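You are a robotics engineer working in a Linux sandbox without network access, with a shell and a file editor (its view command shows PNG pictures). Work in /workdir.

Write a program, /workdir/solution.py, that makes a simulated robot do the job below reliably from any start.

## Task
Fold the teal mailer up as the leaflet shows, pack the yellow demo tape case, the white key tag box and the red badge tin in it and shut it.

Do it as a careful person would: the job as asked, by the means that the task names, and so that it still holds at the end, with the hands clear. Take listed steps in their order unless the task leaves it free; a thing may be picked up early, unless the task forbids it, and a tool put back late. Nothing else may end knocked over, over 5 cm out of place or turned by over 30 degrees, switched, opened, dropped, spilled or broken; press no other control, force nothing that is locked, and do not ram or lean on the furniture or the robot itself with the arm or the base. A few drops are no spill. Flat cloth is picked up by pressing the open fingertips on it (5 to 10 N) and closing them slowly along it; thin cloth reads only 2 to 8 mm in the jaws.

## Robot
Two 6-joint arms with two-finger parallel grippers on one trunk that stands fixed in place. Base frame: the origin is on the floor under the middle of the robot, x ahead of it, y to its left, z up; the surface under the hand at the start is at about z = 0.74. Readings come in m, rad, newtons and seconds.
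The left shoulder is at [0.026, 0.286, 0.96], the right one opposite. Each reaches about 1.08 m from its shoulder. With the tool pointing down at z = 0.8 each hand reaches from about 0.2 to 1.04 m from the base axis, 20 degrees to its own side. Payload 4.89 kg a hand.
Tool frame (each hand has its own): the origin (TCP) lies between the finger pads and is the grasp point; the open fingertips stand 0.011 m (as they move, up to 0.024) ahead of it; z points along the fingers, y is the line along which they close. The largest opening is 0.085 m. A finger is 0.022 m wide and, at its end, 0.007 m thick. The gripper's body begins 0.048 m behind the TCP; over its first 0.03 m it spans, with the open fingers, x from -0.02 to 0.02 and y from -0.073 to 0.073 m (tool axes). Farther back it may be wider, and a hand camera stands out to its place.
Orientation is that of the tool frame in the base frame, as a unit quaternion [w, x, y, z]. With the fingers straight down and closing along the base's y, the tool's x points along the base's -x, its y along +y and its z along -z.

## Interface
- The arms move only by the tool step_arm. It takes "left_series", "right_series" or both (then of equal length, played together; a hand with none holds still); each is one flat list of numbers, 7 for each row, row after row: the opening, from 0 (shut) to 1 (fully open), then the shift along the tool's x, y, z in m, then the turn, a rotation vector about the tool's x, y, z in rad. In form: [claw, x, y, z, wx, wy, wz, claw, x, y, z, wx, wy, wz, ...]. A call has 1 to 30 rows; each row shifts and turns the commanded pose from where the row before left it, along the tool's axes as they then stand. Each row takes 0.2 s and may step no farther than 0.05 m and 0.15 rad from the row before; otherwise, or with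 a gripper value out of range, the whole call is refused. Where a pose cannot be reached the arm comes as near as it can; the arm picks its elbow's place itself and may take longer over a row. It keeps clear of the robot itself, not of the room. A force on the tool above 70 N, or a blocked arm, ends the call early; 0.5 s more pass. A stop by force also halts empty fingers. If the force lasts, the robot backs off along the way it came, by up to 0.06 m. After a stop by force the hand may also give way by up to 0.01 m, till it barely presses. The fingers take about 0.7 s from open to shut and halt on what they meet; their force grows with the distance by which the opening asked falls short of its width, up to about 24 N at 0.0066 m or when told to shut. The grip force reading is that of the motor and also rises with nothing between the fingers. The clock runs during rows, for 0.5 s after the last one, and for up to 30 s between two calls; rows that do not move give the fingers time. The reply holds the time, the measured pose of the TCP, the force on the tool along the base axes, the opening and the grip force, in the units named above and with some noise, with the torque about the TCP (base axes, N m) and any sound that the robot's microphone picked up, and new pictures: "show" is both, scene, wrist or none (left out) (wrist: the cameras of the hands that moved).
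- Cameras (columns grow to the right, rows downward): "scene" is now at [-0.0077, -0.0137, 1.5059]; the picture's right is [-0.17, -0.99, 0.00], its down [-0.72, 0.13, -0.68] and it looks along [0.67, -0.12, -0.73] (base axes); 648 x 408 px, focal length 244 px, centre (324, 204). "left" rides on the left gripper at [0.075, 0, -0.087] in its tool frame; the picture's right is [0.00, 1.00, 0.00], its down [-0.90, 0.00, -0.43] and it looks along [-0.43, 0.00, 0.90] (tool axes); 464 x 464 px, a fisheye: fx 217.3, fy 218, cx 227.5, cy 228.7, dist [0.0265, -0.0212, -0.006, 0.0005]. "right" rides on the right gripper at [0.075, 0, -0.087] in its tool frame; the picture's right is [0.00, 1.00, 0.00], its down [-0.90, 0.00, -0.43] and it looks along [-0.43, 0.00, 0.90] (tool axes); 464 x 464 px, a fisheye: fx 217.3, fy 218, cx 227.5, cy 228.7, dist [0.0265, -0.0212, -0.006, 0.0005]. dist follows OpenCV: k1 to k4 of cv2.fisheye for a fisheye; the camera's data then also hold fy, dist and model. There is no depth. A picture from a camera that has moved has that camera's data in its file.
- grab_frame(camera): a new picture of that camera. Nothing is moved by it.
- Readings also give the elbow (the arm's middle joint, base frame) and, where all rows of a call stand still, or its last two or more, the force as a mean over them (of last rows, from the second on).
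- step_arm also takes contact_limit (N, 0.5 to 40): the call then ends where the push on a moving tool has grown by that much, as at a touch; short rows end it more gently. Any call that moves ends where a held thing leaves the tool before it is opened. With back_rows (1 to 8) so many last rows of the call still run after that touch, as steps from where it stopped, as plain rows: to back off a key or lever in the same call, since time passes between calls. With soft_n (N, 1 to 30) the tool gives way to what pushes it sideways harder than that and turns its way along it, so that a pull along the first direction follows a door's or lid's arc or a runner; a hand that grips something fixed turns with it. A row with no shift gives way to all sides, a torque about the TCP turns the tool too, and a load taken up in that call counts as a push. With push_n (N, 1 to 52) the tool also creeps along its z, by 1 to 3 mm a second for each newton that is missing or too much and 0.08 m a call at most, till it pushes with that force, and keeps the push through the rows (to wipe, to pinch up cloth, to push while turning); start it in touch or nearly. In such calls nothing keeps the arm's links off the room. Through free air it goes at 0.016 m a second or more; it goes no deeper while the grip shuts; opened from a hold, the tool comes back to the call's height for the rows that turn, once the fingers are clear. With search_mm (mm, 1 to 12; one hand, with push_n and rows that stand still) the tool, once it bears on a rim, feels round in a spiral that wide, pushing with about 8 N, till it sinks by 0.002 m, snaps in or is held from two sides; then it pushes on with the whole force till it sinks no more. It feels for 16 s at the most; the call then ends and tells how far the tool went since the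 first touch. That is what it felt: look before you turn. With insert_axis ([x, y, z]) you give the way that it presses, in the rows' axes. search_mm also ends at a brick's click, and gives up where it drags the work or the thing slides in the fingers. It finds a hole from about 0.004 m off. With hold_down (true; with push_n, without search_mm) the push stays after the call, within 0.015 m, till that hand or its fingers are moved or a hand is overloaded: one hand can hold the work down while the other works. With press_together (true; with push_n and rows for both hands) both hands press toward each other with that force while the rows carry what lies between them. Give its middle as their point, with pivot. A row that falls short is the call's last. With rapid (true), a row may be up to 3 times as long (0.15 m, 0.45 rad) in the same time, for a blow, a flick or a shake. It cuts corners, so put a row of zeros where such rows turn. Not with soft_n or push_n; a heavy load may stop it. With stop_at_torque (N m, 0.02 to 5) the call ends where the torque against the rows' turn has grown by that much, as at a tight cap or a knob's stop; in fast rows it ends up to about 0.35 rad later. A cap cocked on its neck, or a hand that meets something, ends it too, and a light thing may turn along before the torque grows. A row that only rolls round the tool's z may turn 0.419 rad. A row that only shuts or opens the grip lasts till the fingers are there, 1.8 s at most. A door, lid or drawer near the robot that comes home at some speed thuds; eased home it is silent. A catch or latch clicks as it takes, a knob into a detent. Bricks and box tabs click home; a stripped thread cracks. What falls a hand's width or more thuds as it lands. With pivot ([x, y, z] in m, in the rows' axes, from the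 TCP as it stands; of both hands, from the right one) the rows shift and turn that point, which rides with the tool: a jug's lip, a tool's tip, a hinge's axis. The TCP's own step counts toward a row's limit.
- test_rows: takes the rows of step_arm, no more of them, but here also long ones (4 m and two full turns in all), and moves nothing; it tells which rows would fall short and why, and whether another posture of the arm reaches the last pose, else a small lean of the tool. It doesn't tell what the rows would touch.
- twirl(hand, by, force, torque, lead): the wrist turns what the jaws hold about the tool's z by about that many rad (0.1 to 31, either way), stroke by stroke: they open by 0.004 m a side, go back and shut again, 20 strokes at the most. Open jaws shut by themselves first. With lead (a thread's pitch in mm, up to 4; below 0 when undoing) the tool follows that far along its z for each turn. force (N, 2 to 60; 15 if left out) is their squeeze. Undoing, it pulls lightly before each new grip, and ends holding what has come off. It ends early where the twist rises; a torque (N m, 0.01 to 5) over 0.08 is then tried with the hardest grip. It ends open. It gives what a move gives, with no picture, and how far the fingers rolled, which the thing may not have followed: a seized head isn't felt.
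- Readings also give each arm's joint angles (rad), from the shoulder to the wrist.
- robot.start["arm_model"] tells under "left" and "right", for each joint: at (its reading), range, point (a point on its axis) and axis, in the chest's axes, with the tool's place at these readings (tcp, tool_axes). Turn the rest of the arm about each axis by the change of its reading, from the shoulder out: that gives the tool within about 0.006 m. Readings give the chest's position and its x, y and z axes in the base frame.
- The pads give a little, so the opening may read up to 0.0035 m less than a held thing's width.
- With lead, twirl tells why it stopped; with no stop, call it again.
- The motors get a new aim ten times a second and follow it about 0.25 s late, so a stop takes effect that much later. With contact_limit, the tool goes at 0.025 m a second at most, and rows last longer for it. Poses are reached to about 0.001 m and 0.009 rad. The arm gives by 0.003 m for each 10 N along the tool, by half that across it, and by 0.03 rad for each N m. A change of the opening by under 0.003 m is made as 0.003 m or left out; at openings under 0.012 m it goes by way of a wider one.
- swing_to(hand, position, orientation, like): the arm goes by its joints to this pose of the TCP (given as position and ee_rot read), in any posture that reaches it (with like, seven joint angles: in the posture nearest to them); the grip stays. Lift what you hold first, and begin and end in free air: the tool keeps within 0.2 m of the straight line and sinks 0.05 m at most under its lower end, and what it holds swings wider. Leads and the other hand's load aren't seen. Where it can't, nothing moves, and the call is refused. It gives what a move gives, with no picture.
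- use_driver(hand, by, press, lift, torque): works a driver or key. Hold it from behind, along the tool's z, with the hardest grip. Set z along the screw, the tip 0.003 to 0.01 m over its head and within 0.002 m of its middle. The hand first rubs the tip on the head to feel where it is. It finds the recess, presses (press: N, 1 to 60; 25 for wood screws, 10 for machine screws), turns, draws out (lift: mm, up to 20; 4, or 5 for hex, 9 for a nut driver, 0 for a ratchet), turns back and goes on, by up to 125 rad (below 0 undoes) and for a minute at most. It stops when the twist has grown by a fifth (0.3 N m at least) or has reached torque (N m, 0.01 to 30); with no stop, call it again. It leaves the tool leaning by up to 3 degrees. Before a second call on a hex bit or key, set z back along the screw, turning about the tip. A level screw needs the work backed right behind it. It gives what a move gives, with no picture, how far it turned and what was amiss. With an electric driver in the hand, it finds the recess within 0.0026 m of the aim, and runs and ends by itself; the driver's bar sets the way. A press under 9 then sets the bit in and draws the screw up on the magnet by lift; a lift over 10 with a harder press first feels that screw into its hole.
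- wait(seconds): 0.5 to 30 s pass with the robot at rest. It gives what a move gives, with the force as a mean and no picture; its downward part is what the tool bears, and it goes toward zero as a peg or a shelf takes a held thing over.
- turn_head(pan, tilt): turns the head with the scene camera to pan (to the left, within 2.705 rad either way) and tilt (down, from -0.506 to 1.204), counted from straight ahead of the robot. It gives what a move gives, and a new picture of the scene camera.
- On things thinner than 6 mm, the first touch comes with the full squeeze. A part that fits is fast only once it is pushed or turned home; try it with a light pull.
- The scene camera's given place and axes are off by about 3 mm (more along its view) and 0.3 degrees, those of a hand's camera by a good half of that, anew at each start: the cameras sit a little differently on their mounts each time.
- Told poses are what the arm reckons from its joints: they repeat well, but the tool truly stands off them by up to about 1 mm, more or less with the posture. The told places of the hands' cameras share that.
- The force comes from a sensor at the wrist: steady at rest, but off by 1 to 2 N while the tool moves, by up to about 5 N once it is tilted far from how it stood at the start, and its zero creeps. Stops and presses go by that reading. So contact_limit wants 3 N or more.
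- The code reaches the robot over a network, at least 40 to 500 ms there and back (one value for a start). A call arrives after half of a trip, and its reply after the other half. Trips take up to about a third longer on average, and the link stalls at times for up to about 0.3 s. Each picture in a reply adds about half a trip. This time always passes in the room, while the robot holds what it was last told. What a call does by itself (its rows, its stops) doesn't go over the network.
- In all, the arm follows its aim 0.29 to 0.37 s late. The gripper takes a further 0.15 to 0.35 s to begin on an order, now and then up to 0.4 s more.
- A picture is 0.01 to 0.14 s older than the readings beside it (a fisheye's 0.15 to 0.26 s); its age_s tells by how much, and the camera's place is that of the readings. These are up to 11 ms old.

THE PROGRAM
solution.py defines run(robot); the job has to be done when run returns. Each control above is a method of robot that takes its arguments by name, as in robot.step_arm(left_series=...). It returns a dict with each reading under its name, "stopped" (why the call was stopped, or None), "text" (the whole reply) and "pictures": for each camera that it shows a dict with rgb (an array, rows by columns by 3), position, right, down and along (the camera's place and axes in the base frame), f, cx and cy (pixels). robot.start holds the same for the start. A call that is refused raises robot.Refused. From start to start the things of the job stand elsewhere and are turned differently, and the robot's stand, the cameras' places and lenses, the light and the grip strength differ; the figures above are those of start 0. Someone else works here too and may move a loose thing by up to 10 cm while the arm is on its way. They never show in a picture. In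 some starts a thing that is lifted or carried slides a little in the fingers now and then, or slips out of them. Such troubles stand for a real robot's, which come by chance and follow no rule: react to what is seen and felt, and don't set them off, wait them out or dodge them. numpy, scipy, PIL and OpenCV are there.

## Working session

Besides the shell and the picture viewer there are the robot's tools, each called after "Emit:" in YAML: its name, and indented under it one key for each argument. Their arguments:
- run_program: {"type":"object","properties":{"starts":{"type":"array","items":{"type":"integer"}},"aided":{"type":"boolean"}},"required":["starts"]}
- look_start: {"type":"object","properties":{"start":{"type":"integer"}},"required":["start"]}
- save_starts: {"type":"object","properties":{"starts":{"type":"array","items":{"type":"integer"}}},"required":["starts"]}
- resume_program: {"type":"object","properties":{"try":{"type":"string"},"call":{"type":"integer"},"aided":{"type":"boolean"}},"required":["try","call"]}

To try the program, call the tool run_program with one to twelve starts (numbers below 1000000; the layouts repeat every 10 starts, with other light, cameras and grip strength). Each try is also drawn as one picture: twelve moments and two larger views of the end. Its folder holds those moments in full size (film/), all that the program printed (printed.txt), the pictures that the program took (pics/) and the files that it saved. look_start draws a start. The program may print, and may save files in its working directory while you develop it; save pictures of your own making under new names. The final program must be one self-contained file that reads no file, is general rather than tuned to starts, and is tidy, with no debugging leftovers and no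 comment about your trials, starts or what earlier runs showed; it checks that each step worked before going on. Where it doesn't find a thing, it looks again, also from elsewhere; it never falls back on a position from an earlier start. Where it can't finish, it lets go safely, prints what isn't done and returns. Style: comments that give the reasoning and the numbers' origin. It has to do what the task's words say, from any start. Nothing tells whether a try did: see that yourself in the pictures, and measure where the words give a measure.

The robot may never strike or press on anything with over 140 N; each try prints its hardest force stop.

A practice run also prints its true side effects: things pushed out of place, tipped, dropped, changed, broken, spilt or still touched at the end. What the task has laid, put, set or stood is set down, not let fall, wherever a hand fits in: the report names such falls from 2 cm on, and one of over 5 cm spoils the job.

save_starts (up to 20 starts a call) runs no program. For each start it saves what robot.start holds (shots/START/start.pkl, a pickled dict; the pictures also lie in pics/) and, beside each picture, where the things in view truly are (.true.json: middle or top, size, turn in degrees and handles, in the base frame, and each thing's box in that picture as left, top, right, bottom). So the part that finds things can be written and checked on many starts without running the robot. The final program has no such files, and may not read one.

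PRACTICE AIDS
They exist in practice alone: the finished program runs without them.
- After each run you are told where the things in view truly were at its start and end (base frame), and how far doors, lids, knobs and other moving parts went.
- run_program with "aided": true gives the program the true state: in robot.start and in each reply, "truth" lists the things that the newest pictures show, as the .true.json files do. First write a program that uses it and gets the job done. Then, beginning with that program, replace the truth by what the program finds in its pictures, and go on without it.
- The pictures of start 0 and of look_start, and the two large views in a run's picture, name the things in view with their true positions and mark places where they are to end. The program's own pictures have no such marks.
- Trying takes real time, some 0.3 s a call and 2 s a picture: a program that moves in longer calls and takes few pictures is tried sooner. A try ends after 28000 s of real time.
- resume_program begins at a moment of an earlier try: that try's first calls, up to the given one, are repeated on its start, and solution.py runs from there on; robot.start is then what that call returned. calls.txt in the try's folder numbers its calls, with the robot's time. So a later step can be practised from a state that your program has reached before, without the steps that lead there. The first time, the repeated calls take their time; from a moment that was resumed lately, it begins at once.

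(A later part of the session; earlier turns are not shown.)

Emit:
run_program:
  starts: [1000,1001,1002,1003,1004,1005,1006,1007,1008,1009,1010,1011]

```text
start 1000: the program ran to its end; ended at 883 s after 409 calls; force stops 0; side effects: none; picture: runs/079_start1000/film.png
truly, at the start (base frame, m): teal mailer middle [0.67, -0.254, 0.741], turned -77.0 degrees; yellow demo tape case middle [0.84, 0.075, 0.783], turned -90.0 degrees; teal mailer inside top [0.674, -0.253, 0.743], turned -77.0 degrees; white key tag box middle [0.648, 0.111, 0.757], turned -27.0 degrees; red badge tin middle [0.76, 0.075, 0.758], turned -90.0 degrees; teal mailer front wall middle [0.578, -0.275, 0.741], turned to 0.0 degrees (shut 90.0, open 0.0); teal mailer right front ear middle [0.605, -0.388, 0.741], turned to -0.0 degrees (shut 90.0, open 0.0); teal mailer right outer wall middle [0.699, -0.38, 0.741], turned to -0.0 degrees (shut 90.0, open 0.0); teal mailer right wall top middle [0.707, -0.418, 0.741], turned to 0.0 degrees (shut 90.0, open 0.0); teal mailer left front ear middle [0.553, -0.161, 0.741], turned to -0.0 degrees (shut 90.0, open 0.0); teal mailer right inner wall middle [0.716, -0.455, 0.741], turned to 0.0 degrees (shut 90.0, open 0.0); teal mailer back wall middle [0.762, -0.233, 0.741], turned to -0.0 degrees (shut 90.0, open 0.0); teal mailer right back ear middle [0.787, -0.347, 0.741], turned to 0.0 degrees (shut 90.0, open 0.0); teal mailer left outer wall middle [0.641, -0.128, 0.741], turned to -0.0 degrees (shut 90.0, open 0.0); teal mailer left wall top middle [0.633, -0.09, 0.741], turned to 0.0 degrees (shut 90.0, open 0.0); teal mailer left back ear middle [0.735, -0.12, 0.741], turned to 0.0 degrees (shut 90.0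, open 0.0)
truly, at the end (base frame, m): teal mailer right wall top middle [0.692, -0.29, 0.813], turned to 89.7 degrees (shut 90.0, open 0.0); teal mailer left wall top middle [0.693, -0.11, 0.812], turned to 91.1 degrees (shut 90.0, open 0.0); order board middle [0.75, 0.075, 0.744], turned -90.0 degrees; teal mailer right outer wall middle [0.692, -0.293, 0.777], turned to 89.6 degrees (shut 90.0, open 0.0); teal mailer left outer wall middle [0.693, -0.106, 0.777], turned to 89.6 degrees (shut 90.0, open 0.0); teal mailer right lid wing middle [0.692, -0.282, 0.787], turned to 89.8 degrees (shut 90.0, open 0.0); teal mailer left lid wing middle [0.694, -0.117, 0.787], turned to 89.2 degrees (shut 90.0, open 0.0); teal mailer lid middle [0.693, -0.2, 0.813], turned to 88.8 degrees (shut 90.0, open 0.0); yellow patch plug middle [0.862, 0.178, 0.754], turned -90.0 degrees; teal mailer back wall middle [0.751, -0.2, 0.777], turned to 90.5 degrees (shut 90.0, open 0.0); green patch plug middle [0.862, 0.218, 0.754], turned -90.0 degrees; teal mailer tuck flap middle [0.636, -0.199, 0.782], turned to 90.8 degrees (shut 90.0, open 0.0); teal mailer front wall middle [0.633, -0.199, 0.777], turned to 89.6 degrees (shut 90.0, open 0.0); red patch plug middle [0.862, 0.258, 0.754], turned -90.0 degrees; yellow patch lead middle [0.995, 0.178, 0.752]; blue patch plug middle [0.862, 0.298, 0.754], turned -90.0 degrees
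truly, parts that move: teal mailer front wall turns from 90 (shut) to 0 (open) degrees: 0 at the start, -2.3 to 143.8 on the way, 89.6 at the end; teal mailer right front ear turns from 90 (shut) to 0 (open) degrees: -0 at the start, -16.2 to 166.2 on the way, 89.5 at the end; teal mailer right outer wall turns from 90 (shut) to 0 (open) degrees: -0 at the start, -0 to 90.3 on the way, 89.6 at the end; teal mailer right wall top turns from 90 (shut) to 0 (open) degrees: 0 at the start, -1.1 to 99.6 on the way, 89.7 at the end; teal mailer left front ear turns from 90 (shut) to 0 (open) degrees: -0 at the start, -16.2 to 166.7 on the way, 90 at the end; teal mailer right inner wall turns from 90 (shut) to 0 (open) degrees: 0 at the start, 0 to 109.7 on the way, 89.7 at the end; teal mailer back wall turns from 90 (shut) to 0 (open) degrees: -0 at the start, -1.2 to 162.1 on the way, 90.5 at the end; teal mailer right back ear turns from 90 (shut) to 0 (open) degrees: 0 at the start, -77.1 to 146 on the way, 89.5 at the end
The mailer is folded, packed and shut.

start 1001: the program ran to its end; ended at 850 s after 423 calls; force stops 0; side effects: none; picture: runs/079_start1001/film.png
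truly, at the start (base frame, m): teal mailer middle [0.788, -0.257, 0.741], turned -115.0 degrees; yellow demo tape case middle [0.89, 0.075, 0.783], turned -90.0 degrees; teal mailer inside top [0.792, -0.258, 0.743], turned -115.0 degrees; white key tag box middle [0.707, 0.029, 0.757], turned 59.0 degrees; red badge tin middle [0.81, 0.075, 0.758], turned -90.0 degrees; teal mailer right front ear middle [0.655, -0.324, 0.741], turned to -0.0 degrees (shut 90.0, open 0.0); teal mailer right wall top middle [0.718, -0.41, 0.741], turned to 0.0 degrees (shut 90.0, open 0.0); teal mailer right inner wall middle [0.702, -0.444, 0.741], turned to 0.0 degrees (shut 90.0, open 0.0); teal mailer right outer wall middle [0.734, -0.374, 0.741], turned to -0.0 degrees (shut 90.0, open 0.0); teal mailer front wall middle [0.702, -0.218, 0.741], turned to 0.0 degrees (shut 90.0, open 0.0); teal mailer right back ear middle [0.824, -0.401, 0.741], turned to 0.0 degrees (shut 90.0, open 0.0); teal mailer back wall middle [0.874, -0.296, 0.741], turned to -0.0 degrees (shut 90.0, open 0.0); order board middle [0.8, 0.075, 0.744], turned -90.0 degrees; teal mailer right lid wing middle [0.914, -0.433, 0.741], turned to 0.0 degrees (shut 90.0, open 0.0); teal mailer left front ear middle [0.752, -0.112, 0.741], turned to -0.0 degrees (shut 90.0, open 0.0); yellow patch plug middle [0.912, 0.178, 0.754], turned -90.0 degrees
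truly, at the end (base frame, m): teal mailer left wall top middle [0.712, -0.114, 0.812], turned to 91.6 degrees (shut 90.0, open 0.0); teal mailer right wall top middle [0.714, -0.294, 0.812], turned to 91.6 degrees (shut 90.0, open 0.0); order board middle [0.8, 0.075, 0.744], turned -90.0 degrees; teal mailer left outer wall middle [0.712, -0.11, 0.777], turned to 89.6 degrees (shut 90.0, open 0.0); teal mailer right outer wall middle [0.714, -0.297, 0.777], turned to 89.6 degrees (shut 90.0, open 0.0); teal mailer left lid wing middle [0.713, -0.122, 0.787], turned to 90.9 degrees (shut 90.0, open 0.0); teal mailer right lid wing middle [0.714, -0.285, 0.787], turned to 92.1 degrees (shut 90.0, open 0.0); teal mailer lid middle [0.714, -0.204, 0.813], turned to 88.9 degrees (shut 90.0, open 0.0); teal mailer back wall middle [0.772, -0.203, 0.777], turned to 90.4 degrees (shut 90.0, open 0.0); yellow patch plug middle [0.912, 0.178, 0.754], turned -90.0 degrees; teal mailer tuck flap middle [0.657, -0.204, 0.782], turned to 90.8 degrees (shut 90.0, open 0.0); teal mailer front wall middle [0.654, -0.204, 0.777], turned to 89.6 degrees (shut 90.0, open 0.0); green patch plug middle [0.912, 0.218, 0.754], turned -90.0 degrees; red patch plug middle [0.912, 0.258, 0.754], turned -90.0 degrees; blue patch plug middle [0.912, 0.298, 0.754], turned -90.0 degrees; yellow patch lead middle [1.045, 0.178, 0.752]
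truly, parts that move: teal mailer right front ear turns from 90 (shut) to 0 (open) degrees: -0 at the start, -26.3 to 165.2 on the way, 89.5 at the end; teal mailer right wall top turns from 90 (shut) to 0 (open) degrees: 0 at the start, -1.2 to 98.9 on the way, 91.6 at the end; teal mailer right inner wall turns from 90 (shut) to 0 (open) degrees: 0 at the start, 0 to 101.5 on the way, 87.8 at the end; teal mailer right outer wall turns from 90 (shut) to 0 (open) degrees: -0 at the start, -0 to 90.3 on the way, 89.6 at the end; teal mailer front wall turns from 90 (shut) to 0 (open) degrees: 0 at the start, -2.6 to 147.6 on the way, 89.6 at the end; teal mailer right back ear turns from 90 (shut) to 0 (open) degrees: 0 at the start, -76.3 to 148.8 on the way, 89.5 at the end; teal mailer back wall turns from 90 (shut) to 0 (open) degrees: -0 at the start, -1.1 to 161.9 on the way, 90.4 at the end; teal mailer right lid wing turns from 90 (shut) to 0 (open) degrees: 0 at the start, 0 to 156.5 on the way, 92.1 at the end
The mailer is folded, packed and shut.

start 1002: the program ran to its end; ended at 941 s after 410 calls; force stops 0; side effects: none; picture: runs/079_start1002/film.png
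truly, at the start (base frame, m): teal mailer middle [0.652, -0.195, 0.741], turned -114.0 degrees; yellow demo tape case middle [0.74, 0.125, 0.783], turned -90.0 degrees; teal mailer inside top [0.655, -0.197, 0.743], turned -114.0 degrees; white key tag box middle [0.556, 0.08, 0.757], turned 178.0 degrees; red badge tin middle [0.66, 0.125, 0.758], turned -90.0 degrees; teal mailer right wall top middle [0.583, -0.348, 0.741], turned to 0.0 degrees (shut 90.0, open 0.0); teal mailer right outer wall middle [0.599, -0.313, 0.741], turned to -0.0 degrees (shut 90.0, open 0.0); teal mailer right inner wall middle [0.567, -0.383, 0.741], turned to 0.0 degrees (shut 90.0, open 0.0); teal mailer right back ear middle [0.689, -0.34, 0.741], turned to 0.0 degrees (shut 90.0, open 0.0); teal mailer right front ear middle [0.519, -0.263, 0.741], turned to -0.0 degrees (shut 90.0, open 0.0); teal mailer right lid wing middle [0.778, -0.371, 0.741], turned to 0.0 degrees (shut 90.0, open 0.0); teal mailer back wall middle [0.738, -0.234, 0.741], turned to -0.0 degrees (shut 90.0, open 0.0); teal mailer front wall middle [0.566, -0.157, 0.741], turned to 0.0 degrees (shut 90.0, open 0.0); teal mailer lid middle [0.823, -0.272, 0.741], turned to -0.0 degrees (shut 90.0, open 0.0); order board middle [0.65, 0.125, 0.744], turned -90.0 degrees; yellow patch plug middle [0.762, 0.228, 0.754], turned -90.0 degrees
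truly, at the end (base frame, m): teal mailer right wall top middle [0.695, -0.294, 0.812], turned to 91.3 degrees (shut 90.0, open 0.0); teal mailer left wall top middle [0.693, -0.114, 0.812], turned to 91.8 degrees (shut 90.0, open 0.0); teal mailer right outer wall middle [0.695, -0.297, 0.777], turned to 89.6 degrees (shut 90.0, open 0.0); teal mailer left outer wall middle [0.693, -0.11, 0.777], turned to 89.6 degrees (shut 90.0, open 0.0); teal mailer right lid wing middle [0.695, -0.286, 0.787], turned to 89.6 degrees (shut 90.0, open 0.0); teal mailer left lid wing middle [0.694, -0.122, 0.787], turned to 89.6 degrees (shut 90.0, open 0.0); order board middle [0.65, 0.125, 0.744], turned -90.0 degrees; teal mailer lid middle [0.695, -0.204, 0.813], turned to 88.7 degrees (shut 90.0, open 0.0); teal mailer back wall middle [0.752, -0.203, 0.777], turned to 90.6 degrees (shut 90.0, open 0.0); yellow patch plug middle [0.762, 0.228, 0.754], turned -90.0 degrees; blue t-shirt middle [0.877, -0.623, 0.774], its own corners (two of the hem, then the upper outer ends) [[0.877, -0.692, 0.742], [0.877, -0.636, 0.741], [0.971, -0.596, 0.741], [0.795, -0.683, 0.745]], the middle of its top edge [0.882, -0.532, 0.741], 21% lying open; teal mailer tuck flap middle [0.638, -0.204, 0.782], turned to 91.0 degrees (shut 90.0, open 0.0); teal mailer front wall middle [0.635, -0.204, 0.777], turned to 89.7 degrees (shut 90.0, open 0.0); green patch plug middle [0.762, 0.268, 0.754], turned -90.0 degrees; yellow patch lead middle [0.895, 0.228, 0.752]; red patch plug middle [0.762, 0.308, 0.754], turned -90.0 degrees
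truly, parts that move: teal mailer right wall top turns from 90 (shut) to 0 (open) degrees: 0 at the start, -1.2 to 99.6 on the way, 91.3 at the end; teal mailer right outer wall turns from 90 (shut) to 0 (open) degrees: -0 at the start, -0 to 90.3 on the way, 89.6 at the end; teal mailer right inner wall turns from 90 (shut) to 0 (open) degrees: 0 at the start, 0 to 109.8 on the way, 88.1 at the end; teal mailer right back ear turns from 90 (shut) to 0 (open) degrees: 0 at the start, -76.8 to 143 on the way, 89.6 at the end; teal mailer right front ear turns from 90 (shut) to 0 (open) degrees: -0 at the start, -27.8 to 167.7 on the way, 89.7 at the end; teal mailer right lid wing turns from 90 (shut) to 0 (open) degrees: 0 at the start, 0 to 151.8 on the way, 89.6 at the end; teal mailer back wall turns from 90 (shut) to 0 (open) degrees: -0 at the start, -1 to 162 on the way, 90.6 at the end; teal mailer front wall turns from 90 (shut) to 0 (open) degrees: 0 at the start, -2.3 to 148.3 on the way, 89.7 at the end
The mailer is folded, packed and shut.

start 1003: the program ran to its end; ended at 952 s after 445 calls; force stops 0; side effects: none; picture: runs/079_start1003/film.png
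truly, at the start (base frame, m): teal mailer middle [0.672, -0.256, 0.741], turned -108.0 degrees; yellow demo tape case middle [0.733, 0.123, 0.783], turned -89.0 degrees; teal mailer inside top [0.676, -0.257, 0.743], turned -108.0 degrees; white key tag box middle [0.554, 0.165, 0.757], turned -14.0 degrees; red badge tin middle [0.653, 0.122, 0.758], turned -89.0 degrees; teal mailer right outer wall middle [0.632, -0.379, 0.741], turned to -0.0 degrees (shut 90.0, open 0.0); teal mailer right front ear middle [0.547, -0.338, 0.741], turned to -0.0 degrees (shut 90.0, open 0.0); teal mailer right wall top middle [0.62, -0.416, 0.741], turned to 0.0 degrees (shut 90.0, open 0.0); teal mailer right back ear middle [0.724, -0.395, 0.741], turned to 0.0 degrees (shut 90.0, open 0.0); teal mailer front wall middle [0.582, -0.227, 0.741], turned to 0.0 degrees (shut 90.0, open 0.0); teal mailer back wall middle [0.762, -0.285, 0.741], turned to -0.0 degrees (shut 90.0, open 0.0); teal mailer right inner wall middle [0.608, -0.452, 0.741], turned to 0.0 degrees (shut 90.0, open 0.0); teal mailer left outer wall middle [0.712, -0.133, 0.741], turned to -0.0 degrees (shut 90.0, open 0.0); teal mailer right lid wing middle [0.817, -0.417, 0.741], turned to 0.0 degrees (shut 90.0, open 0.0); teal mailer left front ear middle [0.619, -0.117, 0.741], turned to -0.0 degrees (shut 90.0, open 0.0); teal mailer lid middle [0.85, -0.314, 0.741], turned to -0.0 degrees (shut 90.0, open 0.0)
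truly, at the end (base frame, m): teal mailer left wall top middle [0.697, -0.114, 0.812], turned to 91.9 degrees (shut 90.0, open 0.0); teal mailer right wall top middle [0.698, -0.295, 0.813], turned to 87.5 degrees (shut 90.0, open 0.0); teal mailer left outer wall middle [0.697, -0.111, 0.777], turned to 89.6 degrees (shut 90.0, open 0.0); teal mailer left lid wing middle [0.697, -0.124, 0.787], turned to 92.3 degrees (shut 90.0, open 0.0); teal mailer right outer wall middle [0.698, -0.298, 0.777], turned to 89.6 degrees (shut 90.0, open 0.0); teal mailer right lid wing middle [0.698, -0.286, 0.787], turned to 90.6 degrees (shut 90.0, open 0.0); teal mailer right inner wall middle [0.698, -0.291, 0.778], turned to 91.9 degrees (shut 90.0, open 0.0); order board middle [0.643, 0.121, 0.744], turned -89.0 degrees; teal mailer lid middle [0.698, -0.205, 0.813], turned to 88.9 degrees (shut 90.0, open 0.0); teal mailer back wall middle [0.756, -0.204, 0.777], turned to 90.4 degrees (shut 90.0, open 0.0); yellow patch plug middle [0.762, 0.228, 0.754], turned -90.0 degrees; blue t-shirt middle [0.877, -0.623, 0.774], its own corners (two of the hem, then the upper outer ends) [[0.877, -0.692, 0.742], [0.877, -0.636, 0.741], [0.971, -0.596, 0.741], [0.795, -0.683, 0.745]], the middle of its top edge [0.882, -0.532, 0.741], 21% lying open; teal mailer tuck flap middle [0.641, -0.205, 0.782], turned to 90.8 degrees (shut 90.0, open 0.0); teal mailer front wall middle [0.638, -0.205, 0.777], turned to 89.6 degrees (shut 90.0, open 0.0); green patch plug middle [0.762, 0.268, 0.754], turned -90.0 degrees; yellow patch lead middle [0.895, 0.228, 0.752]
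truly, parts that move: teal mailer right outer wall turns from 90 (shut) to 0 (open) degrees: -0 at the start, -0 to 90.3 on the way, 89.6 at the end; teal mailer right front ear turns from 90 (shut) to 0 (open) degrees: -0 at the start, -27.5 to 166.4 on the way, 89.5 at the end; teal mailer right wall top turns from 90 (shut) to 0 (open) degrees: 0 at the start, -1.2 to 99.7 on the way, 87.5 at the end; teal mailer right back ear turns from 90 (shut) to 0 (open) degrees: 0 at the start, -77.1 to 145.4 on the way, 89.5 at the end; teal mailer front wall turns from 90 (shut) to 0 (open) degrees: 0 at the start, -2.5 to 147.9 on the way, 89.6 at the end; teal mailer back wall turns from 90 (shut) to 0 (open) degrees: -0 at the start, -0.8 to 162.1 on the way, 90.4 at the end; teal mailer right inner wall turns from 90 (shut) to 0 (open) degrees: 0 at the start, 0 to 110.2 on the way, 91.9 at the end; teal mailer left outer wall turns from 90 (shut) to 0 (open) degrees: -0 at the start, -0 to 90.3 on the way, 89.6 at the end
The mailer is folded, packed and shut.

start 1004: the program ran to its end; ended at 991 s after 461 calls; force stops 0; side effects: none; picture: runs/079_start1004/film.png
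truly, at the start (base frame, m): teal mailer middle [0.774, -0.175, 0.741], turned -131.0 degrees; yellow demo tape case middle [0.89, 0.125, 0.783], turned -90.0 degrees; teal mailer inside top [0.777, -0.177, 0.743], turned -131.0 degrees; white key tag box middle [0.689, 0.08, 0.757], turned -114.0 degrees; red badge tin middle [0.81, 0.125, 0.758], turned -90.0 degrees; teal mailer right front ear middle [0.628, -0.2, 0.741], turned to -0.0 degrees (shut 90.0, open 0.0); teal mailer right wall top middle [0.663, -0.301, 0.741], turned to 0.0 degrees (shut 90.0, open 0.0); teal mailer right inner wall middle [0.638, -0.329, 0.741], turned to 0.0 degrees (shut 90.0, open 0.0); teal mailer right outer wall middle [0.689, -0.271, 0.741], turned to -0.0 degrees (shut 90.0, open 0.0); teal mailer right back ear middle [0.767, -0.323, 0.741], turned to 0.0 degrees (shut 90.0, open 0.0); teal mailer front wall middle [0.704, -0.112, 0.741], turned to 0.0 degrees (shut 90.0, open 0.0); order board middle [0.8, 0.125, 0.744], turned -90.0 degrees; green patch plug middle [0.912, 0.268, 0.754], turned -90.0 degrees; red patch plug middle [0.912, 0.308, 0.754], turned -90.0 degrees; yellow patch plug middle [0.912, 0.228, 0.754], turned -90.0 degrees; teal mailer back wall middle [0.846, -0.237, 0.741], turned to -0.0 degrees (shut 90.0, open 0.0)
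truly, at the end (base frame, m): teal mailer left wall top middle [0.708, -0.112, 0.812], turned to 91.4 degrees (shut 90.0, open 0.0); teal mailer right wall top middle [0.712, -0.293, 0.812], turned to 92.2 degrees (shut 90.0, open 0.0); teal mailer right outer wall middle [0.712, -0.296, 0.777], turned to 89.6 degrees (shut 90.0, open 0.0); teal mailer left outer wall middle [0.708, -0.109, 0.777], turned to 89.6 degrees (shut 90.0, open 0.0); teal mailer right lid wing middle [0.713, -0.285, 0.786], turned to 90.0 degrees (shut 90.0, open 0.0); teal mailer left lid wing middle [0.71, -0.121, 0.786], turned to 90.8 degrees (shut 90.0, open 0.0); teal mailer right inner wall middle [0.712, -0.289, 0.777], turned to 87.2 degrees (shut 90.0, open 0.0); teal mailer left inner wall middle [0.709, -0.116, 0.777], turned to 88.0 degrees (shut 90.0, open 0.0); order board middle [0.8, 0.125, 0.744], turned -90.0 degrees; teal mailer lid middle [0.712, -0.203, 0.813], turned to 90.1 degrees (shut 90.0, open 0.0); teal mailer back wall middle [0.769, -0.201, 0.777], turned to 89.9 degrees (shut 90.0, open 0.0); teal mailer tuck flap middle [0.654, -0.204, 0.78], turned to 89.5 degrees (shut 90.0, open 0.0); teal mailer front wall middle [0.651, -0.204, 0.777], turned to 89.5 degrees (shut 90.0, open 0.0); yellow patch plug middle [0.912, 0.228, 0.754], turned -90.0 degrees; green patch plug middle [0.912, 0.268, 0.754], turned -90.0 degrees; blue t-shirt middle [1.027, -0.623, 0.774], its own corners (two of the hem, then the upper outer ends) [[1.027, -0.692, 0.742], [1.027, -0.636, 0.741], [1.121, -0.596, 0.741], [0.945, -0.683, 0.745]], the middle of its top edge [1.032, -0.532, 0.741], 21% lying open
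truly, parts that move: teal mailer right front ear turns from 90 (shut) to 0 (open) degrees: -0 at the start, -18.9 to 167.6 on the way, 89.5 at the end; teal mailer right wall top turns from 90 (shut) to 0 (open) degrees: 0 at the start, -1.1 to 99.7 on the way, 92.2 at the end; teal mailer right inner wall turns from 90 (shut) to 0 (open) degrees: 0 at the start, 0 to 103.7 on the way, 87.2 at the end; teal mailer right outer wall turns from 90 (shut) to 0 (open) degrees: -0 at the start, -0 to 90.3 on the way, 89.6 at the end; teal mailer right back ear turns from 90 (shut) to 0 (open) degrees: 0 at the start, -76.1 to 143.2 on the way, 89.6 at the end; teal mailer front wall turns from 90 (shut) to 0 (open) degrees: 0 at the start, -2.4 to 144.9 on the way, 89.5 at the end; teal mailer back wall turns from 90 (shut) to 0 (open) degrees: -0 at the start, -0.8 to 161.8 on the way, 89.9 at the end; teal mailer left outer wall turns from 90 (shut) to 0 (open) degrees: -0 at the start, -0 to 90.3 on the way, 89.6 at the end
The mailer is folded, packed and shut.

start 1005: the program ran to its end; ended at 789 s after 411 calls; force stops 0; side effects: none; picture: runs/079_start1005/film.png
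truly, at the start (base frame, m): teal mailer middle [0.738, -0.207, 0.741], turned -96.0 degrees; yellow demo tape case middle [0.89, 0.125, 0.783], turned -90.0 degrees; teal mailer inside top [0.742, -0.208, 0.743], turned -96.0 degrees; white key tag box middle [0.689, 0.133, 0.757], turned 85.0 degrees; red badge tin middle [0.81, 0.125, 0.758], turned -90.0 degrees; teal mailer front wall middle [0.644, -0.198, 0.741], turned to 0.0 degrees (shut 90.0, open 0.0); teal mailer right front ear middle [0.633, -0.313, 0.741], turned to -0.0 degrees (shut 90.0, open 0.0); teal mailer left front ear middle [0.657, -0.082, 0.741], turned to -0.0 degrees (shut 90.0, open 0.0); teal mailer right outer wall middle [0.724, -0.336, 0.741], turned to -0.0 degrees (shut 90.0, open 0.0); teal mailer left outer wall middle [0.751, -0.079, 0.741], turned to -0.0 degrees (shut 90.0, open 0.0); teal mailer right wall top middle [0.72, -0.374, 0.741], turned to 0.0 degrees (shut 90.0, open 0.0); order board middle [0.8, 0.125, 0.744], turned -90.0 degrees; teal mailer left inner wall middle [0.759, -0.002, 0.741], turned to 0.0 degrees (shut 90.0, open 0.0); teal mailer left wall top middle [0.755, -0.04, 0.741], turned to 0.0 degrees (shut 90.0, open 0.0); teal mailer right inner wall middle [0.716, -0.412, 0.741], turned to 0.0 degrees (shut 90.0, open 0.0); teal mailer back wall middle [0.832, -0.217, 0.741], turned to -0.0 degrees (shut 90.0, open 0.0)
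truly, at the end (base frame, m): teal mailer left wall top middle [0.708, -0.113, 0.812], turned to 91.5 degrees (shut 90.0, open 0.0); teal mailer right wall top middle [0.698, -0.294, 0.812], turned to 92.5 degrees (shut 90.0, open 0.0); teal mailer left outer wall middle [0.708, -0.11, 0.777], turned to 89.6 degrees (shut 90.0, open 0.0); teal mailer left lid wing middle [0.708, -0.121, 0.787], turned to 89.1 degrees (shut 90.0, open 0.0); teal mailer right outer wall middle [0.698, -0.297, 0.777], turned to 89.6 degrees (shut 90.0, open 0.0); teal mailer right lid wing middle [0.699, -0.286, 0.787], turned to 89.2 degrees (shut 90.0, open 0.0); order board middle [0.8, 0.125, 0.744], turned -90.0 degrees; teal mailer lid middle [0.704, -0.204, 0.813], turned to 88.8 degrees (shut 90.0, open 0.0); teal mailer back wall middle [0.761, -0.207, 0.777], turned to 90.5 degrees (shut 90.0, open 0.0); teal mailer tuck flap middle [0.647, -0.2, 0.782], turned to 90.8 degrees (shut 90.0, open 0.0); teal mailer front wall middle [0.644, -0.2, 0.777], turned to 89.6 degrees (shut 90.0, open 0.0); yellow patch plug middle [0.912, 0.228, 0.754], turned -90.0 degrees; green patch plug middle [0.912, 0.268, 0.754], turned -90.0 degrees; red patch plug middle [0.912, 0.308, 0.754], turned -90.0 degrees; blue t-shirt middle [1.027, -0.623, 0.774], its own corners (two of the hem, then the upper outer ends) [[1.027, -0.692, 0.742], [1.027, -0.636, 0.741], [1.121, -0.596, 0.741], [0.945, -0.683, 0.745]], the middle of its top edge [1.032, -0.532, 0.741], 21% lying open; yellow patch lead middle [1.045, 0.228, 0.752]
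truly, parts that move: teal mailer front wall turns from 90 (shut) to 0 (open) degrees: 0 at the start, -2.4 to 141.8 on the way, 89.6 at the end; teal mailer right front ear turns from 90 (shut) to 0 (open) degrees: -0 at the start, -11.4 to 165.6 on the way, 89.5 at the end; teal mailer left front ear turns from 90 (shut) to 0 (open) degrees: -0 at the start, -11.4 to 165.6 on the way, 90 at the end; teal mailer right outer wall turns from 90 (shut) to 0 (open) degrees: -0 at the start, -0.1 to 90.3 on the way, 89.6 at the end; teal mailer left outer wall turns from 90 (shut) to 0 (open) degrees: -0 at the start, -0 to 90.3 on the way, 89.6 at the end; teal mailer right wall top turns from 90 (shut) to 0 (open) degrees: 0 at the start, -1.1 to 99.6 on the way, 92.5 at the end; teal mailer left inner wall turns from 90 (shut) to 0 (open) degrees: 0 at the start, 0 to 109.5 on the way, 87.9 at the end; teal mailer left wall top turns from 90 (shut) to 0 (open) degrees: 0 at the start, -1 to 99.5 on the way, 91.5 at the end
The mailer is folded, packed and shut.

start 1006: the program ran to its end; ended at 861 s after 411 calls; force stops 0; side effects: none; picture: runs/079_start1006/film.png
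truly, at the start (base frame, m): teal mailer middle [0.582, -0.121, 0.741], turned -76.0 degrees; yellow demo tape case middle [0.74, 0.225, 0.783], turned -90.0 degrees; teal mailer inside top [0.586, -0.12, 0.743], turned -76.0 degrees; white key tag box middle [0.547, 0.192, 0.757], turned -73.0 degrees; red badge tin middle [0.66, 0.225, 0.758], turned -90.0 degrees; teal mailer right outer wall middle [0.613, -0.246, 0.741], turned to -0.0 degrees (shut 90.0, open 0.0); teal mailer right front ear middle [0.52, -0.256, 0.741], turned to -0.0 degrees (shut 90.0, open 0.0); teal mailer right wall top middle [0.622, -0.284, 0.741], turned to 0.0 degrees (shut 90.0, open 0.0); teal mailer front wall middle [0.49, -0.143, 0.741], turned to 0.0 degrees (shut 90.0, open 0.0); teal mailer right back ear middle [0.7, -0.211, 0.741], turned to 0.0 degrees (shut 90.0, open 0.0); teal mailer right inner wall middle [0.632, -0.321, 0.741], turned to 0.0 degrees (shut 90.0, open 0.0); teal mailer back wall middle [0.674, -0.098, 0.741], turned to -0.0 degrees (shut 90.0, open 0.0); order board middle [0.65, 0.225, 0.744], turned -90.0 degrees; yellow patch plug middle [0.762, 0.328, 0.754], turned -90.0 degrees; green patch plug middle [0.762, 0.368, 0.754], turned -90.0 degrees; red patch plug middle [0.762, 0.408, 0.754], turned -90.0 degrees
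truly, at the end (base frame, m): teal mailer left wall top middle [0.691, -0.028, 0.812], turned to 91.9 degrees (shut 90.0, open 0.0); teal mailer right wall top middle [0.694, -0.208, 0.813], turned to 88.7 degrees (shut 90.0, open 0.0); teal mailer left outer wall middle [0.691, -0.025, 0.777], turned to 89.6 degrees (shut 90.0, open 0.0); teal mailer left lid wing middle [0.692, -0.036, 0.787], turned to 89.2 degrees (shut 90.0, open 0.0); teal mailer right outer wall middle [0.695, -0.212, 0.777], turned to 89.6 degrees (shut 90.0, open 0.0); teal mailer right lid wing middle [0.695, -0.2, 0.787], turned to 90.7 degrees (shut 90.0, open 0.0); teal mailer right inner wall middle [0.694, -0.204, 0.778], turned to 90.7 degrees (shut 90.0, open 0.0); order board middle [0.65, 0.225, 0.744], turned -90.0 degrees; teal mailer lid middle [0.694, -0.118, 0.813], turned to 88.8 degrees (shut 90.0, open 0.0); blue t-shirt middle [0.877, -0.523, 0.774], its own corners (two of the hem, then the upper outer ends) [[0.877, -0.592, 0.742], [0.877, -0.536, 0.741], [0.971, -0.496, 0.741], [0.795, -0.583, 0.745]], the middle of its top edge [0.882, -0.432, 0.741], 21% lying open; teal mailer back wall middle [0.751, -0.117, 0.777], turned to 90.4 degrees (shut 90.0, open 0.0); yellow patch plug middle [0.762, 0.328, 0.754], turned -90.0 degrees; teal mailer tuck flap middle [0.637, -0.119, 0.782], turned to 90.8 degrees (shut 90.0, open 0.0); teal mailer front wall middle [0.633, -0.119, 0.777], turned to 89.6 degrees (shut 90.0, open 0.0); green patch plug middle [0.762, 0.368, 0.754], turned -90.0 degrees; yellow patch lead middle [0.895, 0.328, 0.752]
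truly, parts that move: teal mailer right outer wall turns from 90 (shut) to 0 (open) degrees: -0 at the start, -0 to 90.3 on the way, 89.6 at the end; teal mailer right front ear turns from 90 (shut) to 0 (open) degrees: -0 at the start, -23.3 to 164.4 on the way, 89.5 at the end; teal mailer right wall top turns from 90 (shut) to 0 (open) degrees: 0 at the start, -1.2 to 99.6 on the way, 88.7 at the end; teal mailer front wall turns from 90 (shut) to 0 (open) degrees: 0 at the start, -2.3 to 146.5 on the way, 89.6 at the end; teal mailer right back ear turns from 90 (shut) to 0 (open) degrees: 0 at the start, -76.9 to 145.3 on the way, 89.6 at the end; teal mailer right inner wall turns from 90 (shut) to 0 (open) degrees: 0 at the start, 0 to 110.5 on the way, 90.7 at the end; teal mailer back wall turns from 90 (shut) to 0 (open) degrees: -0 at the start, -1.3 to 162.1 on the way, 90.4 at the end; teal mailer right lid wing turns from 90 (shut) to 0 (open) degrees: 0 at the start, 0 to 154.2 on the way, 90.7 at the end
The mailer is folded, packed and shut.

start 1007: the program ran to its end; ended at 780 s after 409 calls; force stops 0; side effects: none; picture: runs/079_start1007/film.png
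truly, at the start (base frame, m): teal mailer middle [0.726, -0.141, 0.741], turned -103.0 degrees; yellow demo tape case middle [0.89, 0.175, 0.783], turned -90.0 degrees; teal mailer inside top [0.73, -0.142, 0.743], turned -103.0 degrees; white key tag box middle [0.68, 0.166, 0.757], turned 101.0 degrees; red badge tin middle [0.81, 0.175, 0.758], turned -90.0 degrees; teal mailer right outer wall middle [0.697, -0.267, 0.741], turned to -0.0 degrees (shut 90.0, open 0.0); teal mailer right wall top middle [0.688, -0.305, 0.741], turned to 0.0 degrees (shut 90.0, open 0.0); teal mailer right back ear middle [0.791, -0.276, 0.741], turned to 0.0 degrees (shut 90.0, open 0.0); teal mailer right inner wall middle [0.68, -0.342, 0.741], turned to 0.0 degrees (shut 90.0, open 0.0); teal mailer right front ear middle [0.609, -0.234, 0.741], turned to -0.0 degrees (shut 90.0, open 0.0); teal mailer back wall middle [0.818, -0.163, 0.741], turned to -0.0 degrees (shut 90.0, open 0.0); teal mailer front wall middle [0.634, -0.12, 0.741], turned to 0.0 degrees (shut 90.0, open 0.0); teal mailer right lid wing middle [0.884, -0.289, 0.741], turned to 0.0 degrees (shut 90.0, open 0.0); teal mailer lid middle [0.909, -0.183, 0.741], turned to -0.0 degrees (shut 90.0, open 0.0); teal mailer left outer wall middle [0.755, -0.016, 0.741], turned to -0.0 degrees (shut 90.0, open 0.0); teal mailer left back ear middle [0.843, -0.049, 0.741], turned to 0.0 degrees (shut 90.0, open 0.0)
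truly, at the end (base frame, m): teal mailer left wall top middle [0.703, -0.079, 0.812], turned to 91.5 degrees (shut 90.0, open 0.0); teal mailer right wall top middle [0.703, -0.26, 0.812], turned to 92.3 degrees (shut 90.0, open 0.0); teal mailer left outer wall middle [0.703, -0.076, 0.777], turned to 89.6 degrees (shut 90.0, open 0.0); teal mailer left lid wing middle [0.703, -0.087, 0.787], turned to 89.1 degrees (shut 90.0, open 0.0); teal mailer right outer wall middle [0.703, -0.263, 0.777], turned to 89.6 degrees (shut 90.0, open 0.0); teal mailer right lid wing middle [0.704, -0.252, 0.787], turned to 89.6 degrees (shut 90.0, open 0.0); teal mailer right inner wall middle [0.703, -0.256, 0.777], turned to 87.1 degrees (shut 90.0, open 0.0); order board middle [0.8, 0.175, 0.744], turned -90.0 degrees; teal mailer lid middle [0.704, -0.169, 0.813], turned to 88.8 degrees (shut 90.0, open 0.0); teal mailer back wall middle [0.762, -0.169, 0.777], turned to 90.5 degrees (shut 90.0, open 0.0); teal mailer tuck flap middle [0.647, -0.17, 0.782], turned to 90.8 degrees (shut 90.0, open 0.0); teal mailer front wall middle [0.644, -0.17, 0.777], turned to 89.5 degrees (shut 90.0, open 0.0); yellow patch plug middle [0.912, 0.278, 0.754], turned -90.0 degrees; green patch plug middle [0.912, 0.318, 0.754], turned -90.0 degrees; blue t-shirt middle [1.027, -0.573, 0.774], its own corners (two of the hem, then the upper outer ends) [[1.027, -0.642, 0.742], [1.027, -0.586, 0.741], [1.121, -0.546, 0.741], [0.945, -0.633, 0.745]], the middle of its top edge [1.032, -0.482, 0.741], 21% lying open; red patch plug middle [0.912, 0.358, 0.754], turned -90.0 degrees
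truly, parts that move: teal mailer right outer wall turns from 90 (shut) to 0 (open) degrees: -0 at the start, -0 to 90.3 on the way, 89.6 at the end; teal mailer right wall top turns from 90 (shut) to 0 (open) degrees: 0 at the start, -1.1 to 99.6 on the way, 92.3 at the end; teal mailer right back ear turns from 90 (shut) to 0 (open) degrees: 0 at the start, -76.7 to 146.4 on the way, 89.5 at the end; teal mailer right inner wall turns from 90 (shut) to 0 (open) degrees: 0 at the start, 0 to 109.2 on the way, 87.1 at the end; teal mailer right front ear turns from 90 (shut) to 0 (open) degrees: -0 at the start, -16.3 to 166.2 on the way, 89.5 at the end; teal mailer back wall turns from 90 (shut) to 0 (open) degrees: -0 at the start, -1.3 to 162 on the way, 90.5 at the end; teal mailer front wall turns from 90 (shut) to 0 (open) degrees: 0 at the start, -2.4 to 143.8 on the way, 89.5 at the end; teal mailer right lid wing turns from 90 (shut) to 0 (open) degrees: 0 at the start, 0 to 152.4 on the way, 89.6 at the end
The mailer is folded, packed and shut.

start 1008: the program ran to its end; ended at 846 s after 413 calls; force stops 0; side effects: none; picture: runs/079_start1008/film.png
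truly, at the start (base frame, m): teal mailer middle [0.663, -0.054, 0.741], turned -106.0 degrees; yellow demo tape case middle [0.79, 0.275, 0.783], turned -90.0 degrees; teal mailer inside top [0.667, -0.055, 0.743], turned -106.0 degrees; white key tag box middle [0.599, 0.318, 0.757], turned -57.0 degrees; red badge tin middle [0.71, 0.275, 0.758], turned -90.0 degrees; green patch plug middle [0.812, 0.418, 0.754], turned -90.0 degrees; red patch plug middle [0.812, 0.458, 0.754], turned -90.0 degrees; teal mailer right front ear middle [0.541, -0.139, 0.741], turned to -0.0 degrees (shut 90.0, open 0.0); yellow patch plug middle [0.812, 0.378, 0.754], turned -90.0 degrees; blue patch plug middle [0.812, 0.498, 0.754], turned -90.0 degrees; order board middle [0.7, 0.275, 0.744], turned -90.0 degrees; teal mailer right outer wall middle [0.627, -0.178, 0.741], turned to -0.0 degrees (shut 90.0, open 0.0); teal mailer right wall top middle [0.617, -0.215, 0.741], turned to 0.0 degrees (shut 90.0, open 0.0); orange patch plug middle [0.812, 0.538, 0.754], turned -90.0 degrees; teal mailer right inner wall middle [0.606, -0.252, 0.741], turned to 0.0 degrees (shut 90.0, open 0.0); purple patch plug middle [0.812, 0.578, 0.754], turned -90.0 degrees
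truly, at the end (base frame, m): teal mailer left wall top middle [0.695, 0.024, 0.812], turned to 91.6 degrees (shut 90.0, open 0.0); teal mailer right wall top middle [0.691, -0.157, 0.812], turned to 91.7 degrees (shut 90.0, open 0.0); teal mailer left outer wall middle [0.695, 0.027, 0.777], turned to 89.6 degrees (shut 90.0, open 0.0); teal mailer left lid wing middle [0.695, 0.016, 0.787], turned to 89.2 degrees (shut 90.0, open 0.0); teal mailer right outer wall middle [0.691, -0.16, 0.777], turned to 89.6 degrees (shut 90.0, open 0.0); teal mailer right lid wing middle [0.692, -0.149, 0.787], turned to 89.1 degrees (shut 90.0, open 0.0); order board middle [0.7, 0.275, 0.744], turned -90.0 degrees; teal mailer lid middle [0.694, -0.067, 0.813], turned to 88.9 degrees (shut 90.0, open 0.0); teal mailer back wall middle [0.752, -0.068, 0.777], turned to 90.4 degrees (shut 90.0, open 0.0); yellow patch plug middle [0.812, 0.378, 0.754], turned -90.0 degrees; teal mailer tuck flap middle [0.637, -0.065, 0.782], turned to 90.7 degrees (shut 90.0, open 0.0); teal mailer front wall middle [0.634, -0.065, 0.777], turned to 89.6 degrees (shut 90.0, open 0.0); blue t-shirt middle [0.927, -0.473, 0.774], its own corners (two of the hem, then the upper outer ends) [[0.927, -0.542, 0.742], [0.927, -0.486, 0.741], [1.021, -0.446, 0.741], [0.845, -0.533, 0.745]], the middle of its top edge [0.932, -0.382, 0.741], 21% lying open; green patch plug middle [0.812, 0.418, 0.754], turned -90.0 degrees; yellow patch lead middle [0.945, 0.378, 0.752]; red patch plug middle [0.812, 0.458, 0.754], turned -90.0 degrees
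truly, parts that move: teal mailer right front ear turns from 90 (shut) to 0 (open) degrees: -0 at the start, -26.3 to 165 on the way, 89.5 at the end; teal mailer right outer wall turns from 90 (shut) to 0 (open) degrees: -0 at the start, -0 to 90.3 on the way, 89.6 at the end; teal mailer right wall top turns from 90 (shut) to 0 (open) degrees: 0 at the start, -1.2 to 99.6 on the way, 91.7 at the end; teal mailer right inner wall turns from 90 (shut) to 0 (open) degrees: 0 at the start, 0 to 99.5 on the way, 87.8 at the end; teal mailer right back ear turns from 90 (shut) to 0 (open) degrees: 0 at the start, -75.2 to 148.8 on the way, 89.6 at the end; teal mailer left inner wall turns from 90 (shut) to 0 (open) degrees: 0 at the start, 0 to 109.4 on the way, 87.8 at the end; teal mailer right lid wing turns from 90 (shut) to 0 (open) degrees: 0 at the start, 0 to 151.5 on the way, 89.1 at the end; teal mailer left wall top turns from 90 (shut) to 0 (open) degrees: 0 at the start, -1 to 99.7 on the way, 91.6 at the end
The mailer is folded, packed and shut.

start 1009: the program ran to its end; ended at 932 s after 411 calls; force stops 0; side effects: none; picture: runs/079_start1009/film.png
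truly, at the start (base frame, m): teal mailer middle [0.707, -0.2, 0.741], turned -78.0 degrees; yellow demo tape case middle [0.875, 0.123, 0.783], turned -89.0 degrees; teal mailer inside top [0.711, -0.199, 0.743], turned -78.0 degrees; white key tag box middle [0.69, 0.075, 0.757], turned 152.0 degrees; red badge tin middle [0.795, 0.121, 0.758], turned -89.0 degrees; teal mailer front wall middle [0.615, -0.219, 0.741], turned to -0.0 degrees (shut 90.0, open 0.0); teal mailer left front ear middle [0.592, -0.104, 0.741], turned to -0.0 degrees (shut 90.0, open 0.0); teal mailer right front ear middle [0.639, -0.333, 0.741], turned to -0.0 degrees (shut 90.0, open 0.0); order board middle [0.785, 0.121, 0.744], turned -89.0 degrees; teal mailer left outer wall middle [0.681, -0.074, 0.741], turned to -0.0 degrees (shut 90.0, open 0.0); teal mailer left inner wall middle [0.666, 0.002, 0.741], turned to 0.0 degrees (shut 90.0, open 0.0); teal mailer left wall top middle [0.673, -0.035, 0.741], turned to 0.0 degrees (shut 90.0, open 0.0); teal mailer right outer wall middle [0.733, -0.326, 0.741], turned to -0.0 degrees (shut 90.0, open 0.0); teal mailer right wall top middle [0.74, -0.364, 0.741], turned to 0.0 degrees (shut 90.0, open 0.0); teal mailer back wall middle [0.8, -0.181, 0.741], turned to -0.0 degrees (shut 90.0, open 0.0); teal mailer left back ear middle [0.775, -0.067, 0.741], turned to 0.0 degrees (shut 90.0, open 0.0)
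truly, at the end (base frame, m): teal mailer right wall top middle [0.709, -0.288, 0.812], turned to 92.2 degrees (shut 90.0, open 0.0); teal mailer left wall top middle [0.71, -0.108, 0.813], turned to 87.5 degrees (shut 90.0, open 0.0); order board middle [0.785, 0.121, 0.744], turned -89.0 degrees; teal mailer right outer wall middle [0.709, -0.292, 0.777], turned to 89.6 degrees (shut 90.0, open 0.0); teal mailer left outer wall middle [0.71, -0.105, 0.777], turned to 89.6 degrees (shut 90.0, open 0.0); teal mailer right lid wing middle [0.71, -0.28, 0.787], turned to 89.6 degrees (shut 90.0, open 0.0); teal mailer left lid wing middle [0.71, -0.116, 0.787], turned to 90.0 degrees (shut 90.0, open 0.0); teal mailer left inner wall middle [0.71, -0.112, 0.778], turned to 91.9 degrees (shut 90.0, open 0.0); teal mailer lid middle [0.71, -0.198, 0.813], turned to 88.8 degrees (shut 90.0, open 0.0); teal mailer back wall middle [0.768, -0.198, 0.777], turned to 90.5 degrees (shut 90.0, open 0.0); teal mailer tuck flap middle [0.653, -0.198, 0.782], turned to 90.8 degrees (shut 90.0, open 0.0); teal mailer front wall middle [0.65, -0.198, 0.777], turned to 89.6 degrees (shut 90.0, open 0.0); yellow patch plug middle [0.912, 0.228, 0.754], turned -90.0 degrees; green patch plug middle [0.912, 0.268, 0.754], turned -90.0 degrees; red patch plug middle [0.912, 0.308, 0.754], turned -90.0 degrees; blue t-shirt middle [1.027, -0.623, 0.774], its own corners (two of the hem, then the upper outer ends) [[1.027, -0.692, 0.742], [1.027, -0.636, 0.741], [1.121, -0.596, 0.741], [0.945, -0.683, 0.745]], the middle of its top edge [1.032, -0.532, 0.741], 21% lying open
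truly, parts that move: teal mailer front wall turns from 90 (shut) to 0 (open) degrees: -0 at the start, -2.5 to 148.3 on the way, 89.6 at the end; teal mailer left front ear turns from 90 (shut) to 0 (open) degrees: -0 at the start, -27.8 to 164.3 on the way, 90 at the end; teal mailer right front ear turns from 90 (shut) to 0 (open) degrees: -0 at the start, -27.8 to 168 on the way, 89.6 at the end; teal mailer left outer wall turns from 90 (shut) to 0 (open) degrees: -0 at the start, -0 to 90.3 on the way, 89.6 at the end; teal mailer left inner wall turns from 90 (shut) to 0 (open) degrees: 0 at the start, 0 to 109 on the way, 91.9 at the end; teal mailer left wall top turns from 90 (shut) to 0 (open) degrees: 0 at the start, -1 to 99.6 on the way, 87.5 at the end; teal mailer right outer wall turns from 90 (shut) to 0 (open) degrees: -0 at the start, -0 to 90.3 on the way, 89.6 at the end; teal mailer right wall top turns from 90 (shut) to 0 (open) degrees: 0 at the start, -1.2 to 99.6 on the way, 92.2 at the end
The mailer is folded, packed and shut.

start 1010: the program ran to its end; ended at 782 s after 409 calls; force stops 0; side effects: none; picture: runs/079_start1010/film.png
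truly, at the start (base frame, m): teal mailer middle [0.67, -0.254, 0.741], turned -77.0 degrees; yellow demo tape case middle [0.84, 0.075, 0.783], turned -90.0 degrees; teal mailer inside top [0.674, -0.253, 0.743], turned -77.0 degrees; white key tag box middle [0.648, 0.111, 0.757], turned -27.0 degrees; red badge tin middle [0.76, 0.075, 0.758], turned -90.0 degrees; teal mailer right front ear middle [0.605, -0.388, 0.741], turned to -0.0 degrees (shut 90.0, open 0.0); order board middle [0.75, 0.075, 0.744], turned -90.0 degrees; teal mailer front wall middle [0.578, -0.275, 0.741], turned to 0.0 degrees (shut 90.0, open 0.0); teal mailer right outer wall middle [0.699, -0.38, 0.741], turned to -0.0 degrees (shut 90.0, open 0.0); teal mailer right wall top middle [0.707, -0.418, 0.741], turned to 0.0 degrees (shut 90.0, open 0.0); teal mailer right inner wall middle [0.716, -0.455, 0.741], turned to 0.0 degrees (shut 90.0, open 0.0); teal mailer left inner wall middle [0.624, -0.053, 0.741], turned to 0.0 degrees (shut 90.0, open 0.0); teal mailer left wall top middle [0.633, -0.09, 0.741], turned to 0.0 degrees (shut 90.0, open 0.0); teal mailer right back ear middle [0.787, -0.347, 0.741], turned to 0.0 degrees (shut 90.0, open 0.0); yellow patch plug middle [0.862, 0.178, 0.754], turned -90.0 degrees; green patch plug middle [0.862, 0.218, 0.754], turned -90.0 degrees
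truly, at the end (base frame, m): teal mailer right wall top middle [0.698, -0.29, 0.813], turned to 89.7 degrees (shut 90.0, open 0.0); teal mailer left wall top middle [0.694, -0.11, 0.812], turned to 91.6 degrees (shut 90.0, open 0.0); order board middle [0.75, 0.075, 0.744], turned -90.0 degrees; teal mailer right outer wall middle [0.698, -0.293, 0.777], turned to 89.6 degrees (shut 90.0, open 0.0); teal mailer left outer wall middle [0.693, -0.106, 0.777], turned to 89.6 degrees (shut 90.0, open 0.0); teal mailer right lid wing middle [0.699, -0.282, 0.787], turned to 89.9 degrees (shut 90.0, open 0.0); teal mailer left lid wing middle [0.694, -0.118, 0.787], turned to 90.4 degrees (shut 90.0, open 0.0); yellow patch plug middle [0.862, 0.178, 0.754], turned -90.0 degrees; teal mailer lid middle [0.697, -0.2, 0.813], turned to 88.9 degrees (shut 90.0, open 0.0); teal mailer back wall middle [0.755, -0.198, 0.777], turned to 90.4 degrees (shut 90.0, open 0.0); green patch plug middle [0.862, 0.218, 0.754], turned -90.0 degrees; teal mailer tuck flap middle [0.64, -0.201, 0.782], turned to 90.8 degrees (shut 90.0, open 0.0); teal mailer front wall middle [0.637, -0.201, 0.777], turned to 89.6 degrees (shut 90.0, open 0.0); red patch plug middle [0.862, 0.258, 0.754], turned -90.0 degrees; yellow patch lead middle [0.995, 0.178, 0.752]; blue patch plug middle [0.862, 0.298, 0.754], turned -90.0 degrees
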